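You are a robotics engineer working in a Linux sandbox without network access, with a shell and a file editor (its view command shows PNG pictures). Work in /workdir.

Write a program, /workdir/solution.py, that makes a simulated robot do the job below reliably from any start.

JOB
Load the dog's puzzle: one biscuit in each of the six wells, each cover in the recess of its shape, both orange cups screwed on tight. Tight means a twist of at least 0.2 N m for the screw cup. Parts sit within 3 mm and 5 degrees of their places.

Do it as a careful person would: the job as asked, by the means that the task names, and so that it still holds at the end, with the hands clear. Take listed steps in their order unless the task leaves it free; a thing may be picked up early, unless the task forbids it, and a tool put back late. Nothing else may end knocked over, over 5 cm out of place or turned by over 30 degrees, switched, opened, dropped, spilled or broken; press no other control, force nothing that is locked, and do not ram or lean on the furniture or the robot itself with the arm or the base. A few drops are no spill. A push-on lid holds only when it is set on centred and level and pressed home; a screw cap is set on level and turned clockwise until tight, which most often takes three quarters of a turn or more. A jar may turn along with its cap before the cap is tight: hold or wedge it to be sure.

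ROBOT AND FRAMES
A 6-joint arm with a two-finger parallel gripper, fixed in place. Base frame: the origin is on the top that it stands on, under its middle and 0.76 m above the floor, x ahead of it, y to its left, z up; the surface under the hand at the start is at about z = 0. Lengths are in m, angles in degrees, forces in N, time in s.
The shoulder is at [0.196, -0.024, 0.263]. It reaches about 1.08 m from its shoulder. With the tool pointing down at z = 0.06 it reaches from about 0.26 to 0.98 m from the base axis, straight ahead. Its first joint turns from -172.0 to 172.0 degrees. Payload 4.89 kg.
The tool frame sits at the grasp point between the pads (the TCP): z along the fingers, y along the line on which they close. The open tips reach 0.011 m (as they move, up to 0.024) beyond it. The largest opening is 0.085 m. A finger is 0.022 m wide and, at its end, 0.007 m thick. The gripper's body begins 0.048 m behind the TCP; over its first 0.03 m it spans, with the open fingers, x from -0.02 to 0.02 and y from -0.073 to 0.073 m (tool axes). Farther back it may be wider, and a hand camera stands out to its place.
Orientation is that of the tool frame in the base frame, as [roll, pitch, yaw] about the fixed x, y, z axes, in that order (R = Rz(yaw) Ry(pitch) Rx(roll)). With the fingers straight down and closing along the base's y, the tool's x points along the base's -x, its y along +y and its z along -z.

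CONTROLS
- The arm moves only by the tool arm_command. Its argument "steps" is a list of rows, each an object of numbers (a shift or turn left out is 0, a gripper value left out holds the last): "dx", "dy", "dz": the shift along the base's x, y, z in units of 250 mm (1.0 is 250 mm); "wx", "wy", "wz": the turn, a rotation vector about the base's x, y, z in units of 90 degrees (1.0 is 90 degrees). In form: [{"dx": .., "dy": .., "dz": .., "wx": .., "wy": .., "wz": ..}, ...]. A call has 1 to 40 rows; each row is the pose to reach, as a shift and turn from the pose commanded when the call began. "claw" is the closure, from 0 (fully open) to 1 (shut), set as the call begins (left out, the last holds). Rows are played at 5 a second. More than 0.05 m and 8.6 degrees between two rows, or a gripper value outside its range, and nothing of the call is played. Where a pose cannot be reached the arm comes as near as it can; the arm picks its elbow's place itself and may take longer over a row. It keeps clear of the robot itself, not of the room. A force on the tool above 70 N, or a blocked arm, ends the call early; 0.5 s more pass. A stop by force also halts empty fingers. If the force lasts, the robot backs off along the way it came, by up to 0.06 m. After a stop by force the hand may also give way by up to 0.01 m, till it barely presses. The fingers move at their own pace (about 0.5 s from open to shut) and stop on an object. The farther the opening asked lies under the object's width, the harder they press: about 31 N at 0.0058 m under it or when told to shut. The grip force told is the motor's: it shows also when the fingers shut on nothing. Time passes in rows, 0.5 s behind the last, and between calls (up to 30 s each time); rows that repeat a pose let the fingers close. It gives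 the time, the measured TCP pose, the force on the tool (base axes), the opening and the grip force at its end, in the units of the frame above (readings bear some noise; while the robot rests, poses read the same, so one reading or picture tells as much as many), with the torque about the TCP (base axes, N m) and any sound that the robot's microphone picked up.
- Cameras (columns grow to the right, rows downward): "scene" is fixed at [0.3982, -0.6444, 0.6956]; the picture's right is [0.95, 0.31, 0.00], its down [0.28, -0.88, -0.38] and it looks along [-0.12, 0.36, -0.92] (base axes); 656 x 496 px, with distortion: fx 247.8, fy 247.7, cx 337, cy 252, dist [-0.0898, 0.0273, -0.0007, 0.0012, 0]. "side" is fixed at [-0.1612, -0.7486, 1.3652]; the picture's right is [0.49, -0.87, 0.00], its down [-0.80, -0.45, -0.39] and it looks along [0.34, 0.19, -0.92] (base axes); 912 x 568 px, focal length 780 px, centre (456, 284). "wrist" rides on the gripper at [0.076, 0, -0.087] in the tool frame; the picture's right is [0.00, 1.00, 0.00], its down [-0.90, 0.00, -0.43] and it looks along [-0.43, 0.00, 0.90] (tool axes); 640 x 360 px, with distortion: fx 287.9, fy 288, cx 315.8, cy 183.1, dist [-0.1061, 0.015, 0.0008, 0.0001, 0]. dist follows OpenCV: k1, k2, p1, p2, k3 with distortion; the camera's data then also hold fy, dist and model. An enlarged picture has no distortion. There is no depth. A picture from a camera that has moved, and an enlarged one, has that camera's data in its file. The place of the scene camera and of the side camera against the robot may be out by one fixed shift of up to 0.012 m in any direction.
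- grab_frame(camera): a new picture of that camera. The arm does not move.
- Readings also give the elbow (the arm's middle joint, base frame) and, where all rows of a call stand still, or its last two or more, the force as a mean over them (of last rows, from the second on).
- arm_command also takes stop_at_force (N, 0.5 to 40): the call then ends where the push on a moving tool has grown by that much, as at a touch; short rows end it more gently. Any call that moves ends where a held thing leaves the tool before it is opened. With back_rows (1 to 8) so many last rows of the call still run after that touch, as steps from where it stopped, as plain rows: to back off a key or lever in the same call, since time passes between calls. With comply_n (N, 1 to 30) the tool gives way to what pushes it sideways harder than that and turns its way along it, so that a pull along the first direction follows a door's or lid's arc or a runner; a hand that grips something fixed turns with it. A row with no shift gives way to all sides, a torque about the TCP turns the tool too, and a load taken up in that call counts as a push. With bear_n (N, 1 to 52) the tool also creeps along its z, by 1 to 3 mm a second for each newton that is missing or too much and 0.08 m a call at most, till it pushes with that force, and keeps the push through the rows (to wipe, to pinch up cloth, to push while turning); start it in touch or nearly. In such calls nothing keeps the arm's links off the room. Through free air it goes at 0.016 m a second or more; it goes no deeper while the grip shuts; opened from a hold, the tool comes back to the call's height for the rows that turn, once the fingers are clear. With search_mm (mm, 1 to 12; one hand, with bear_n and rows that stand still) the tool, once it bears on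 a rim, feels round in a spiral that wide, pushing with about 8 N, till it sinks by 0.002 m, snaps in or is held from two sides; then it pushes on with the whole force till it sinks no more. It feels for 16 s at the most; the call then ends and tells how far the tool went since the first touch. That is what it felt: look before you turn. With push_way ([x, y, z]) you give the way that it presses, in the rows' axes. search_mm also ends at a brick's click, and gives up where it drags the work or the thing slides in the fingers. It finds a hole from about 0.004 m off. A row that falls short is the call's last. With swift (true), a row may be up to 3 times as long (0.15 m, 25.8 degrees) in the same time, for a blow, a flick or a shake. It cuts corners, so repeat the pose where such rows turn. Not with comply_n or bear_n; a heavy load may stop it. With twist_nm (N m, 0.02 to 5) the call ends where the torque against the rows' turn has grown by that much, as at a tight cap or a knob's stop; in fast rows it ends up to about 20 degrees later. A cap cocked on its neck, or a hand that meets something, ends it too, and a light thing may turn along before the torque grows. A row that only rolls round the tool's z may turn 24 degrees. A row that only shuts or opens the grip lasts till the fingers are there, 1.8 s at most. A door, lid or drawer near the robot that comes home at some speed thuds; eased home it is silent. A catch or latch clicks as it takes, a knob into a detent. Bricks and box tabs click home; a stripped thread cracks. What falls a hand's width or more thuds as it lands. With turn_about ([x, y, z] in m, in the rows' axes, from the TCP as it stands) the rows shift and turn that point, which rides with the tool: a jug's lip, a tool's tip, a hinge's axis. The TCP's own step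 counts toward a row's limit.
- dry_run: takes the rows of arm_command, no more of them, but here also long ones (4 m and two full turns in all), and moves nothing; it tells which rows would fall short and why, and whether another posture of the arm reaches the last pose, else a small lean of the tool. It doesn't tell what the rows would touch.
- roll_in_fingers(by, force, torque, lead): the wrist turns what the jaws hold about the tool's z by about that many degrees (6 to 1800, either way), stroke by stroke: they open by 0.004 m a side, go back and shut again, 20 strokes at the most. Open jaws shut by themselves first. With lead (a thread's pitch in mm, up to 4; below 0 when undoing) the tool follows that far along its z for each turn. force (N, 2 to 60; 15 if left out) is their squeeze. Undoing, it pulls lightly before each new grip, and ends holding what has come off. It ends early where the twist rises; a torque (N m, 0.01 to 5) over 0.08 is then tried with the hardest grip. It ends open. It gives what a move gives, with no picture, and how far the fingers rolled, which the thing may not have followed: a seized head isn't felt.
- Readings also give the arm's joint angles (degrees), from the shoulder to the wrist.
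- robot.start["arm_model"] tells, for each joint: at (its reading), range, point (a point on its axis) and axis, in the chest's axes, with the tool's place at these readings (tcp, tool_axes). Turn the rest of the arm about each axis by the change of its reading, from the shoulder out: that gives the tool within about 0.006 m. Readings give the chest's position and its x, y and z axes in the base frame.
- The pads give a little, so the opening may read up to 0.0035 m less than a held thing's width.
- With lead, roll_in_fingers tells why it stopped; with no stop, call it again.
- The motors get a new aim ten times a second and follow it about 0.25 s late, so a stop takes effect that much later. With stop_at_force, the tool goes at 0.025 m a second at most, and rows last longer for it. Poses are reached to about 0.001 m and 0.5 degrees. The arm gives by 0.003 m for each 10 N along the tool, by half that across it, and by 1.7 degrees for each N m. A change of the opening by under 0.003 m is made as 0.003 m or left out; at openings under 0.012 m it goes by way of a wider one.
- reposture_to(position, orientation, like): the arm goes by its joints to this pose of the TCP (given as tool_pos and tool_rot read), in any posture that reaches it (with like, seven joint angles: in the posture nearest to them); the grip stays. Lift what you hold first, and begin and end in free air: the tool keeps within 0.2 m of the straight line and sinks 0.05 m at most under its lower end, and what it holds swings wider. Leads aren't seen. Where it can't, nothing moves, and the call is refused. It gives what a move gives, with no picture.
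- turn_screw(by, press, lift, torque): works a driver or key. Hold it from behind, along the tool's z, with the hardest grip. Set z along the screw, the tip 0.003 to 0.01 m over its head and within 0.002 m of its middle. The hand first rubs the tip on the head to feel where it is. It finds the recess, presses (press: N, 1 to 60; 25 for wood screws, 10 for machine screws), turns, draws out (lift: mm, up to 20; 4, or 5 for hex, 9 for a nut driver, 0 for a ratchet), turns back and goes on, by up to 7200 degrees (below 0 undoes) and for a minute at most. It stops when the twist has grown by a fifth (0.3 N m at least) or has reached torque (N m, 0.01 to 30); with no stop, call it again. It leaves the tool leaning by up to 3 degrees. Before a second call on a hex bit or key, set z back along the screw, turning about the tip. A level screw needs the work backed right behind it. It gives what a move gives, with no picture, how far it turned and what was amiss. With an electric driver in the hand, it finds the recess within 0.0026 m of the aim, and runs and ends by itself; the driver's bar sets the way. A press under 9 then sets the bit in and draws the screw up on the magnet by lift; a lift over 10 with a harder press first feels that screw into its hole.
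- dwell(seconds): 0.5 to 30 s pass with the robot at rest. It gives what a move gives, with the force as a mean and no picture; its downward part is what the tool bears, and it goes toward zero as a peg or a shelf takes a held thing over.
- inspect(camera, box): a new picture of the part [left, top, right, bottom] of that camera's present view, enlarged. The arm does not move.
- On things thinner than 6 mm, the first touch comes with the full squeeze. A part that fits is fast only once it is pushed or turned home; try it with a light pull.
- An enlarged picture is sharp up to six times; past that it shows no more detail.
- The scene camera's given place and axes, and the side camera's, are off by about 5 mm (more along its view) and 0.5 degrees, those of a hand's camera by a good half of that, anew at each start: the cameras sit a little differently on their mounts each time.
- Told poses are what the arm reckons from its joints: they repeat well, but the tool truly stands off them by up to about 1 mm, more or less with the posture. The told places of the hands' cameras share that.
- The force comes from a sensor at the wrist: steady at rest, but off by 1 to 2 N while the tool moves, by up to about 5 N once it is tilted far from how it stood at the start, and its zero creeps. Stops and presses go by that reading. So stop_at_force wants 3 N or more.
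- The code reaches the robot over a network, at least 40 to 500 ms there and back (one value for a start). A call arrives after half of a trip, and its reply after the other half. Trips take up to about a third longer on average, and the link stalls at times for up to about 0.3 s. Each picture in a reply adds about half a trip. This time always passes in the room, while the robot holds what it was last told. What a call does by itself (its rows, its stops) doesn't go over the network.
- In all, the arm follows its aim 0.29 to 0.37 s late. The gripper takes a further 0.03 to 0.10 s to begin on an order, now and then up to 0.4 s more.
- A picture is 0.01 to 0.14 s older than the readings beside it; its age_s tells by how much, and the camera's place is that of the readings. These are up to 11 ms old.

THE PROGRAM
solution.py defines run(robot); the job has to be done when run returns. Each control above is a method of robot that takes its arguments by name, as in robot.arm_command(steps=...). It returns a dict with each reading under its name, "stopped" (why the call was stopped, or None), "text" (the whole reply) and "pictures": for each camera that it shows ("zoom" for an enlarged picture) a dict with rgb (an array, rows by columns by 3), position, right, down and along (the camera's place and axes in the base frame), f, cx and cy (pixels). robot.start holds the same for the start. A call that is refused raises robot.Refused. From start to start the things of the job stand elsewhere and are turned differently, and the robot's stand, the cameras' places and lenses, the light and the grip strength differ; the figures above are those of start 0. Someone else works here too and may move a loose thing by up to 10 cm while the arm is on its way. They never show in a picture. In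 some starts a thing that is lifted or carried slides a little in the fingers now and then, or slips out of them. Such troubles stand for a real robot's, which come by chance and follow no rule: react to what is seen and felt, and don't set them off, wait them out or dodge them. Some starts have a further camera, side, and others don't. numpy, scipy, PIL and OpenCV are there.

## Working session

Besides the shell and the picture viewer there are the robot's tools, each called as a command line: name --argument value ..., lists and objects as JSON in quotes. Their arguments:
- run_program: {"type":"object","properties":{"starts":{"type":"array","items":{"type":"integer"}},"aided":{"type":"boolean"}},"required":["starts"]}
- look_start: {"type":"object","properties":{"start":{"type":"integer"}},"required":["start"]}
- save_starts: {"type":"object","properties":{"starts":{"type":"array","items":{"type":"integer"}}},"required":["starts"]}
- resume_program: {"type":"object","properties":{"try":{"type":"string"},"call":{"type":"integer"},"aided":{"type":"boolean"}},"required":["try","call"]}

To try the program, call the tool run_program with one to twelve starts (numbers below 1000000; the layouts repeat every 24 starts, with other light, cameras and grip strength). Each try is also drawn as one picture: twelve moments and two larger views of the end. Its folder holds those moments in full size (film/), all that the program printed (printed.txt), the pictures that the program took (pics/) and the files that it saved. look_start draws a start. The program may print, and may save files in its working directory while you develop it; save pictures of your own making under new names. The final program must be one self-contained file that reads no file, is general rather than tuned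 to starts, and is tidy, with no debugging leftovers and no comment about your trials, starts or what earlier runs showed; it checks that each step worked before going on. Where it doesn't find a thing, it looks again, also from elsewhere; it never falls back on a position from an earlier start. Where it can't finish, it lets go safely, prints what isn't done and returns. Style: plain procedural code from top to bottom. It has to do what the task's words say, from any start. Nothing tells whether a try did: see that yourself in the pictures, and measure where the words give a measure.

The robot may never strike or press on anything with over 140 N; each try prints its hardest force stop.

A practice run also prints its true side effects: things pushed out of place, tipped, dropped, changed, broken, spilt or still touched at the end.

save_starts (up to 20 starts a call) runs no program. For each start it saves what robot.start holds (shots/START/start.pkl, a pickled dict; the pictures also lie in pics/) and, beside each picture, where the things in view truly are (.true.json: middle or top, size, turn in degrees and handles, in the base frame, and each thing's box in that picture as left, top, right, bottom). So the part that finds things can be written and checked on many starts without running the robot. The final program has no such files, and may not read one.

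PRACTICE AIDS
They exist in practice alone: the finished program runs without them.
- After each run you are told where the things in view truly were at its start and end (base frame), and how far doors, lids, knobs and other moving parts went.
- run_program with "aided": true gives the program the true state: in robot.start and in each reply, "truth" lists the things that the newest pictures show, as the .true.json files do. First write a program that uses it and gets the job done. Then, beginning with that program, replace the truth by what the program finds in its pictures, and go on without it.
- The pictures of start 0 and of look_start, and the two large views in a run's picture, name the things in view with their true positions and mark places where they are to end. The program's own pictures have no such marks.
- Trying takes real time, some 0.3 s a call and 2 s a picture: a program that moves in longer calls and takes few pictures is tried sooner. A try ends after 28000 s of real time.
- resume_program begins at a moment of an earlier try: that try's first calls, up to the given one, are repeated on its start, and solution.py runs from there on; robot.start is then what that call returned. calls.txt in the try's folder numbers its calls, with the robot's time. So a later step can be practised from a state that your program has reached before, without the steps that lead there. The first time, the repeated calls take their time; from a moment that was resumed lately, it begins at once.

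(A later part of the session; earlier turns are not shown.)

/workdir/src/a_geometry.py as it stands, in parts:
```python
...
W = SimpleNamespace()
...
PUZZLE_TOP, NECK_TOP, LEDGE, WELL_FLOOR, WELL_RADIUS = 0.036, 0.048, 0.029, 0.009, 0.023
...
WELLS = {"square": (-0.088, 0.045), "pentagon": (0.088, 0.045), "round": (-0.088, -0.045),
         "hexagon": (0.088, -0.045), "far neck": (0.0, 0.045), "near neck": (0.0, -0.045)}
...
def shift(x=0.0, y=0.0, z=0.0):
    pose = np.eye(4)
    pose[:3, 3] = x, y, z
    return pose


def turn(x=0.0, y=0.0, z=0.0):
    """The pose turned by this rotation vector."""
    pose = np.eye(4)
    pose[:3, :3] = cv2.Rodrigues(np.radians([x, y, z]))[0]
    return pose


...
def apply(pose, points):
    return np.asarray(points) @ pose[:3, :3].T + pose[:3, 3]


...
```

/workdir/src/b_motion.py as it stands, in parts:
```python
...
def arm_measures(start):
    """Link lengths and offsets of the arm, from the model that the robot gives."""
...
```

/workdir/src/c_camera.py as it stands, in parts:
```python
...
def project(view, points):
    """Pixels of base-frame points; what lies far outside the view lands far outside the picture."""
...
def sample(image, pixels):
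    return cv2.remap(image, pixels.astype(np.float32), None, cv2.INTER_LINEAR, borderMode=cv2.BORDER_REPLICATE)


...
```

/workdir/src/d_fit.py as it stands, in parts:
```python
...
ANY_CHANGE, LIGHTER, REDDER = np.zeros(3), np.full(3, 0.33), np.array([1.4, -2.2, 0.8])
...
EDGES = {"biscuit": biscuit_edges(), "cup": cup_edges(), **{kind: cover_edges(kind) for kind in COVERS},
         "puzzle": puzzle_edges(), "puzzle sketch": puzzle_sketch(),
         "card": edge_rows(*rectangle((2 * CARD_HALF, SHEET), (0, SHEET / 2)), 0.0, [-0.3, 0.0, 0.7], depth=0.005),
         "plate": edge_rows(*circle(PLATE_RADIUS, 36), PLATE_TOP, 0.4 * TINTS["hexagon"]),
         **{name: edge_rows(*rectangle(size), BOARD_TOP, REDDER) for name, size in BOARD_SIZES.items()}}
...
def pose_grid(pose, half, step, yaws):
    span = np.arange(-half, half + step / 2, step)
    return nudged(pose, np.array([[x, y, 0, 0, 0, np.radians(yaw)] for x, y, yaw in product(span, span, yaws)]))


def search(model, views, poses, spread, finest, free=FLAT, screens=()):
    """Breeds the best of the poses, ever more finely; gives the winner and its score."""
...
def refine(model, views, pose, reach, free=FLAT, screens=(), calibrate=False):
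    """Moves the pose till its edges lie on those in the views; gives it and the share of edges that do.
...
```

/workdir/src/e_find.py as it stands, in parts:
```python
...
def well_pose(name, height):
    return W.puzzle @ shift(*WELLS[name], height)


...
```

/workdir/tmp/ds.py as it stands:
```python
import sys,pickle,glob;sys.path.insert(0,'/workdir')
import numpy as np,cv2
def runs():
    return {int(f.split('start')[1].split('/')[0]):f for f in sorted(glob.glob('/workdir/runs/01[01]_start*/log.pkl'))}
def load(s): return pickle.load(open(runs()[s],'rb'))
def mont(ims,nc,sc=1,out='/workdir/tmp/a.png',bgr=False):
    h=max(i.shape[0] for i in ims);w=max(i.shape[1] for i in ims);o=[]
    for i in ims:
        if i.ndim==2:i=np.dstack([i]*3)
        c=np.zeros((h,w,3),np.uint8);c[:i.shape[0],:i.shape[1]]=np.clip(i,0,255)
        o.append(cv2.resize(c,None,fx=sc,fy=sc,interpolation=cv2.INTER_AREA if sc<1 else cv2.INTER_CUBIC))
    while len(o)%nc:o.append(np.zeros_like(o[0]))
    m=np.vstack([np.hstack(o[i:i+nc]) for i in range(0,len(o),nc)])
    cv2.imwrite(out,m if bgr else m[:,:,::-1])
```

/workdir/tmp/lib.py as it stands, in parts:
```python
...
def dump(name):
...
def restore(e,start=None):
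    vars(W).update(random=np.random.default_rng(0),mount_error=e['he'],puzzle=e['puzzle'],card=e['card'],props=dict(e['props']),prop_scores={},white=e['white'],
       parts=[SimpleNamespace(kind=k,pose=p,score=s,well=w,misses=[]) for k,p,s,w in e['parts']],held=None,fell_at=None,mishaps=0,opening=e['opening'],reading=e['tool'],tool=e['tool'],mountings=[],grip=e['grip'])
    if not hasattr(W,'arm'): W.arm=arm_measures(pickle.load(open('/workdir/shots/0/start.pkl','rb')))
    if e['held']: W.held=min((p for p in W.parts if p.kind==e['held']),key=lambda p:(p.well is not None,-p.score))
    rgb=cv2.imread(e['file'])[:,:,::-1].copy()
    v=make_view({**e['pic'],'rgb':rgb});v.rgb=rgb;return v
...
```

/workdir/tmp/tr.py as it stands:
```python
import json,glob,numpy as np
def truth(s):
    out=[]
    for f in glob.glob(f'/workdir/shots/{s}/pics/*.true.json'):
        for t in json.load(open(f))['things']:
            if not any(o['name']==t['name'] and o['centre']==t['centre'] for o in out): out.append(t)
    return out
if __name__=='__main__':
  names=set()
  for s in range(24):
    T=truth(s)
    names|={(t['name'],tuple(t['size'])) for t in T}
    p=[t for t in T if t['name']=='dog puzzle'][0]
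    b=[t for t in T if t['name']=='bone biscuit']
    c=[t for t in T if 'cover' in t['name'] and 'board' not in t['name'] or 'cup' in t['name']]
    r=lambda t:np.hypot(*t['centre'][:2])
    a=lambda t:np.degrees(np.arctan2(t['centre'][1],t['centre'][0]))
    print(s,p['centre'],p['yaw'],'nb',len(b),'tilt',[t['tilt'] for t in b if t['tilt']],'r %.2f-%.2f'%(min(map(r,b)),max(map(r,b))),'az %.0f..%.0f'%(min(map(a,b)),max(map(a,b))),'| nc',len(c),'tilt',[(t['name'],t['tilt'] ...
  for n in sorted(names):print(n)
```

View /workdir/tmp/a.png

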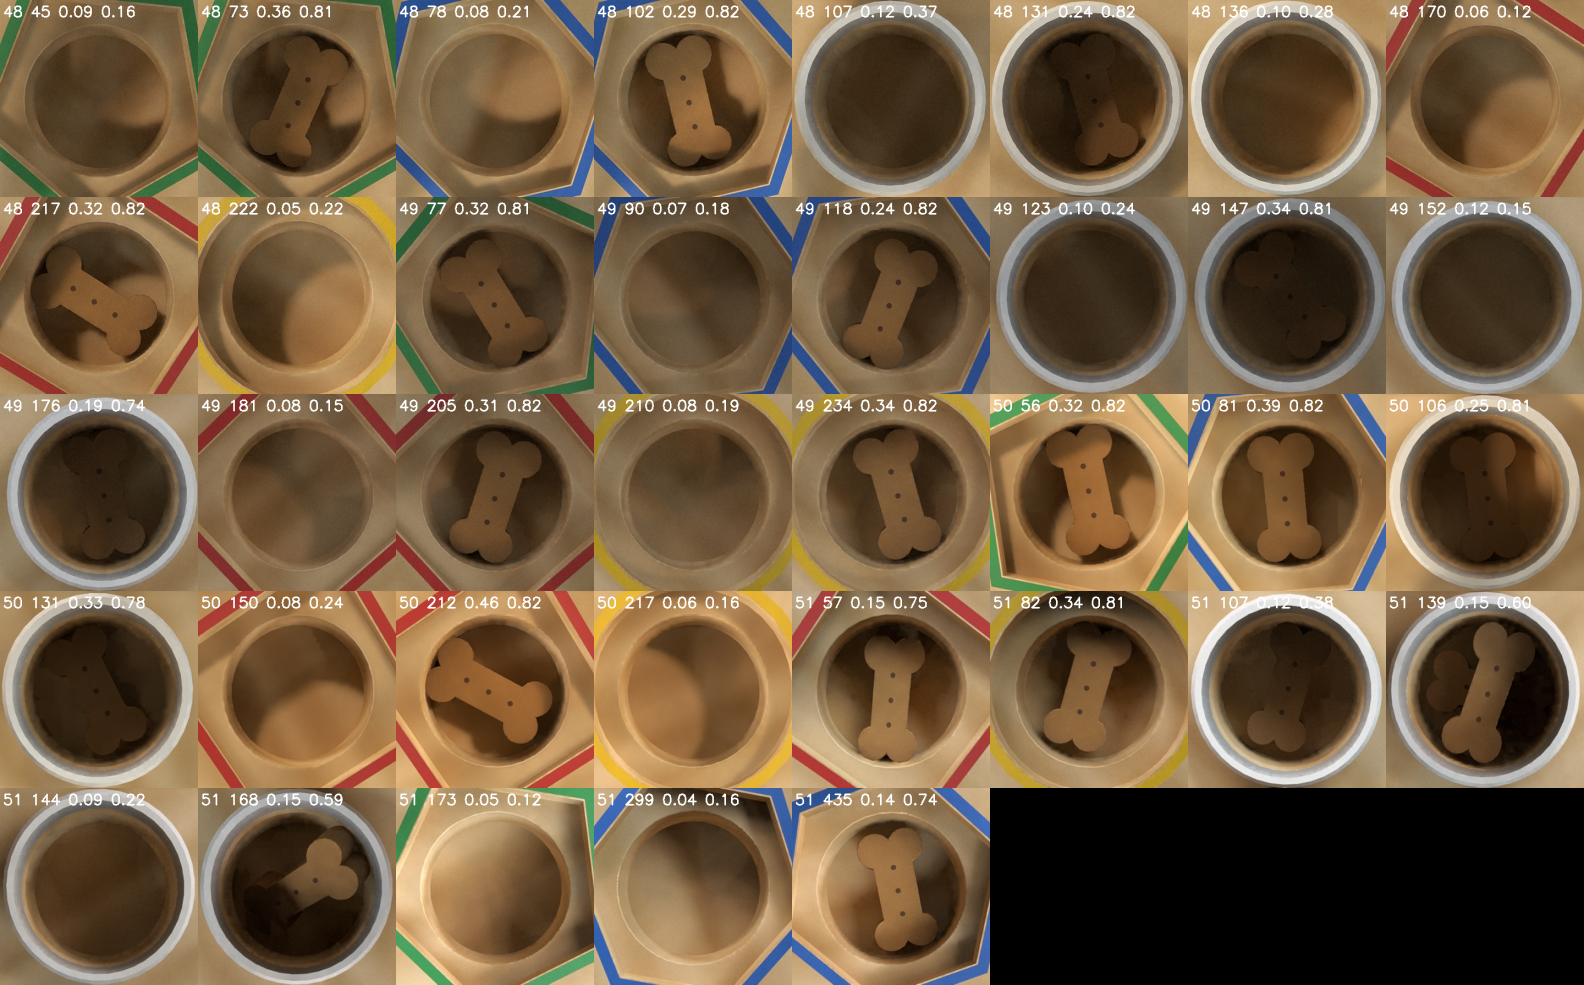

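```bash
cd /workdir/tmp; cat > t8.py <<'E'
from lib import *
from tr import truth
print([t for t in truth(0) if t.get('tilt')][:2])
for s in range(24):
    st=pickle.load(open(f'/workdir/shots/{s}/start.pkl','rb'));W.arm=arm_measures(st)
    T=truth(s);p=[t for t in T if t['name']=='dog puzzle'][0]
    P=shift(*p['centre'][:2])@turn(z=p['yaw'])
    def rr(c):return np.hypot(c[0]-W.arm.axis[0],c[1]-W.arm.axis[1])
    def elbow(c,z=0.06):
        reach=np.sqrt(max(0,rr(c)**2-W.arm.wrist_side**2));sp=np.hypot(reach-0.1,z+0.242-W.arm.axis[2])
        return np.degrees(np.arccos(np.clip((sp**2-.425**2-.392**2)/(2*.425*.392),-1,1)))
    print(s,W.arm.axis*100,st['joint angles'][4:6],'wells',[int(elbow(apply(P,[*w,0]))) for w in WELLS.values()],'near',[(t['name'][:4],round(float(rr(t['centre'])),2),t['tilt']) for t in T if t['name'].split()[-1] in('biscuit','cover','cup') and (rr(t['centre'])<0.31 or rr(t['centre'])>0.9)])
print(st['arm_model']['range'])
E
python t8.py
```

```text
[{'name': 'bone biscuit', 'centre': [0.229, -0.089, 0.011], 'size': [0.041, 0.022, 0.012], 'yaw': -92.0, 'tilt': 36, 'foot_top_z': [0.0, 0.022], 'box': [619, 205, 646, 219]}, {'name': 'bone biscuit', 'centre': [0.232, -0.166, 0.015], 'size': [0.041, 0.022, 0.012], 'yaw': 57.0, 'tilt': 31, 'foot_top_z': [-0.001, 0.03], 'box': [582, 204, 610, 227]}]
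0 [ 5.99 -0.01 26.31] [111.8, 90.0] wells [121, 93, 128, 99, 108, 114] near [('bone', 0.19, 36), ('bone', 0.24, 31), ('squa', 0.96, 0), ('hexa', 0.99, 0)]
1 [ 5.99 -0.01 26.31] [118.7, 90.0] wells [126, 101, 115, 92, 114, 104] near [('squa', 0.95, 0), ('hexa', 0.91, 0)]
2 [ 6.    0.01 26.31] [118.8, 90.0] wells [82, 109, 91, 119, 97, 106] near [('bone', 0.92, 0), ('bone', 1.02, 0), ('bone', 0.91, 0)]
3 [ 6.   -0.01 26.3 ] [104.3, 89.8] wells [148, 167, 138, 153, 158, 147] near [('bone', 0.18, 0)]
4 [ 5.99  0.   26.3 ] [110.3, 90.0] wells [94, 117, 103, 128, 106, 116] near [('bone', 0.26, 0), ('bone', 0.3, 0), ('squa', 0.92, 0)]
5 [ 6.01  0.   26.32] [114.9, 90.0] wells [99, 120, 109, 132, 111, 121] near [('bone', 0.2, 0), ('bone', 0.22, 18), ('bone', 0.28, 17), ('hexa', 0.99, 0)]
6 [ 6.01  0.02 26.31] [109.9, 90.0] wells [133, 106, 125, 99, 120, 113] near [('bone', 0.26, 0), ('bone', 0.28, 19), ('hexa', 0.91, 0)]
7 [ 5.99  0.02 26.29] [105.6, 90.1] wells [128, 102, 118, 93, 115, 106] near [('squa', 0.95, 0), ('hexa', 0.92, 0)]
8 [ 5.99 -0.01 26.32] [118.1, 90.0] wells [127, 102, 117, 92, 115, 105] near [('bone', 0.24, 0), ('squa', 0.95, 0), ('hexa', 0.91, 0)]
9 [ 6.01  0.01 26.29] [112.4, 90.0] wells [127, 102, 117, 92, 115, 105] near [('bone', 0.29, 0), ('hexa', 0.91, 0)]
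10 [ 6.01 -0.01 26.29] [102.9, 90.0] wells [138, 114, 128, 106, 126, 118] near [('bone', 0.28, 0)]
11 [ 6.02 -0.01 26.31] [104.7, 90.0] wells [133, 106, 125, 99, 120, 113] near [('bone', 0.29, 0), ('bone', 0.3, 0), ('squa', 0.94, 0), ('hexa', 0.91, 0)]
12 [ 6.   0.  26.3] [112.4, 90.1] wells [133, 109, 122, 100, 122, 112] near [('squa', 0.91, 0)]
13 [ 6.   0.  26.3] [109.1, 90.0] wells [100, 118, 86, 104, 110, 96] near [('hexa', 0.91, 0)]
14 [ 6.   0.  26.3] [107.7, 90.0] wells [132, 106, 122, 98, 119, 111] near [('squa', 0.93, 0)]
15 [ 6.01  0.   26.3 ] [100.6, 90.0] wells [102, 85, 116, 99, 94, 109] near [('squa', 0.94, 0), ('hexa', 0.91, 0)]
16 [ 6.   0.  26.3] [106.6, 90.0] wells [100, 124, 108, 133, 113, 121] near [('bone', 0.28, 0)]
17 [ 6.01  0.01 26.33] [107.3, 90.0] wells [133, 118, 119, 106, 127, 113] near [('bone', 0.28, 28), ('hexa', 0.96, 0)]
18 [ 5.99  0.   26.3 ] [107.0, 90.0] wells [129, 102, 119, 94, 116, 108] near [('bone', 0.23, 22), ('bone', 0.31, 23), ('squa', 0.95, 0), ('hexa', 0.92, 0)]
19 [ 6.01  0.01 26.31] [99.4, 90.0] wells [109, 124, 96, 110, 118, 104] near [('bone', 0.31, 0), ('bone', 0.29, 19)]
20 [ 5.99 -0.01 26.29] [108.9, 90.0] wells [127, 102, 117, 92, 115, 105] near [('bone', 0.28, 0), ('squa', 0.95, 0), ('hexa', 0.91, 0)]
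21 [ 6.    0.02 26.29] [102.8, 90.0] wells [131, 106, 122, 97, 119, 110] near [('bone', 0.29, 0), ('bone', 0.27, 0), ('squa', 0.93, 0)]
22 [ 6.   0.  26.3] [115.9, 90.0] wells [129, 102, 119, 94, 116, 108] near [('squa', 0.95, 0), ('hexa', 0.92, 0)]
23 [ 5.99 -0.01 26.29] [103.4, 90.0] wells [81, 102, 94, 115, 93, 106] near [('bone', 0.31, 0), ('bone', 0.28, 0), ('squa', 0.95, 0), ('hexa', 0.91, 0)]
[[-170.0, 170.0], [-95.0, 112.0], [0.0, 0.0], [2.0, 164.0], [-66.0, 273.0], [-170.0, 170.0], [-175.0, 175.0]]
```

```bash
cd /workdir/tmp; cat > t7.py <<'E'
from lib import *
import sys
E0=EDGES['biscuit'].copy()
E1=E0.copy();pl=~E1[:,8:].any(axis=1);E1[pl,8:]=LIGHTER*2.5;E1[~pl,8:]*=2.5
EDGES['sunk']=E1
out=[]
for r in sys.argv[1:] or ('013','014_start48','014_start49','014_start50','014_start51'):
  D=dump(r)
  for e in D:
    if 'holds_biscuit' in e['stack'] and 'zoom' in e['file']:
        v=restore(e)
        well=min(WELLS,key=lambda w:np.linalg.norm(project(v,well_pose(w,WELL_FLOOR)[:3,3])-v.size/2))
        floor=well_pose(well,WELL_FLOOR)
        pose, score = search("sunk", [v], pose_grid(floor, 0.004, 0.001, range(0, 180, 4)), 0.0012, 0.0005)
        sh=refine("sunk", [v], pose, 0.001)[1]
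        span=np.arange(-.02,.0201,.00025);g=np.dstack([*np.meshgrid(span,span),np.full((len(span),)*2,0.012)])
        im=sample(v.image,project(v,apply(floor,g))).mean(axis=2)
        d=cv2.GaussianBlur(im,(0,0),2)-cv2.GaussianBlur(im,(0,0),4)
        m=np.hypot(g[...,0],g[...,1])<0.013
        out.append((round(float(np.sqrt((d[m]**2).mean()))*1000,1),round(float(-d[m].min())*1000),round(score,2),round(sh,2),r[-2:],e['n'],well))
for o in sorted(out):print(*o)
E
python t7.py
```

```text
4.2 18 0.15 0.32 51 440 pentagon
4.3 16 0.13 0.29 51 245 pentagon
4.3 18 0.14 0.34 51 263 pentagon
4.3 36 0.13 0.25 51 173 pentagon
4.4 15 0.14 0.26 51 227 pentagon
4.4 15 0.14 0.32 51 209 pentagon
4.4 17 0.13 0.28 51 191 pentagon
4.5 15 0.14 0.32 51 281 pentagon
4.9 18 0.08 0.46 49 123 far neck
5.0 18 0.1 0.44 49 152 near neck
5.2 19 0.1 0.41 51 144 near neck
5.2 31 0.12 0.32 49 210 round
5.5 16 0.1 0.31 49 181 square
5.5 21 0.11 0.54 48 136 near neck
5.9 25 0.13 0.24 51 299 hexagon
6.0 23 0.14 0.34 51 351 hexagon
6.1 24 0.12 0.29 51 329 hexagon
6.1 25 0.1 0.26 51 369 hexagon
6.1 25 0.13 0.41 49 90 hexagon
6.2 23 0.14 0.26 51 411 hexagon
6.2 25 0.12 0.22 51 317 hexagon
6.4 29 0.1 0.47 48 107 far neck
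6.7 26 0.17 0.4 48 246 round
6.7 28 0.19 0.46 48 302 round
6.7 35 0.17 0.44 48 270 round
6.7 38 0.17 0.43 48 286 round
6.8 30 0.19 0.46 48 238 round
6.8 33 0.18 0.44 48 310 round
6.9 26 0.18 0.43 48 326 round
6.9 32 0.17 0.44 48 294 round
6.9 34 0.19 0.47 48 318 round
7.0 30 0.18 0.46 48 262 round
7.0 30 0.19 0.44 48 230 round
7.0 32 0.18 0.4 48 278 round
7.0 33 0.18 0.5 48 254 round
7.2 41 0.12 0.21 50 235 round
7.5 36 0.13 0.18 50 307 round
7.5 41 0.13 0.19 50 217 round
7.6 30 0.19 0.53 48 45 pentagon
7.7 36 0.14 0.21 50 343 round
7.7 39 0.15 0.18 50 253 round
7.7 40 0.13 0.19 50 289 round
7.7 42 0.13 0.19 50 415 round
7.8 36 0.14 0.19 50 325 round
7.8 38 0.14 0.21 50 379 round
7.9 37 0.13 0.16 50 397 round
7.9 39 0.13 0.19 50 361 round
7.9 41 0.14 0.16 50 271 round
7.9 43 0.13 0.24 50 451 round
8.1 42 0.13 0.19 50 433 round
8.4 31 0.14 0.4 48 170 square
8.4 39 0.15 0.29 48 222 round
10.0 41 0.17 0.31 48 78 hexagon
10.1 48 0.12 0.16 50 168 square
10.3 46 0.12 0.18 50 150 square
16.8 152 0.63 0.81 49 147 far neck
17.4 158 0.51 0.72 49 176 near neck
20.6 149 0.31 0.62 51 112 far neck
21.0 157 0.29 0.63 51 107 far neck
21.5 171 0.64 0.78 50 106 far neck
23.4 167 0.38 0.69 48 160 near neck
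25.1 212 0.41 0.68 48 165 near neck
25.8 150 0.56 0.75 50 131 near neck
26.1 163 0.62 0.81 13 127 far neck
26.3 163 0.75 0.82 48 131 far neck
30.3 216 0.48 0.71 13 152 near neck
33.9 197 0.69 0.79 13 102 hexagon
35.2 191 0.61 0.78 49 77 pentagon
36.6 195 0.72 0.82 13 200 square
39.6 196 0.59 0.74 49 118 hexagon
39.7 191 0.81 0.82 49 234 round
40.1 198 0.82 0.82 49 205 square
40.5 193 0.42 0.65 51 435 hexagon
40.7 197 0.72 0.81 13 77 pentagon
40.7 200 0.7 0.81 48 73 pentagon
40.7 224 0.82 0.82 50 81 hexagon
44.4 207 0.67 0.75 50 212 square
46.0 221 0.54 0.75 48 217 square
46.5 221 0.48 0.68 50 56 pentagon
48.4 181 0.4 0.68 51 168 near neck
49.8 232 0.82 0.82 48 102 hexagon
51.3 232 0.38 0.66 51 57 square
52.5 243 0.65 0.76 51 82 round
73.0 337 0.55 0.76 51 139 far neck
```

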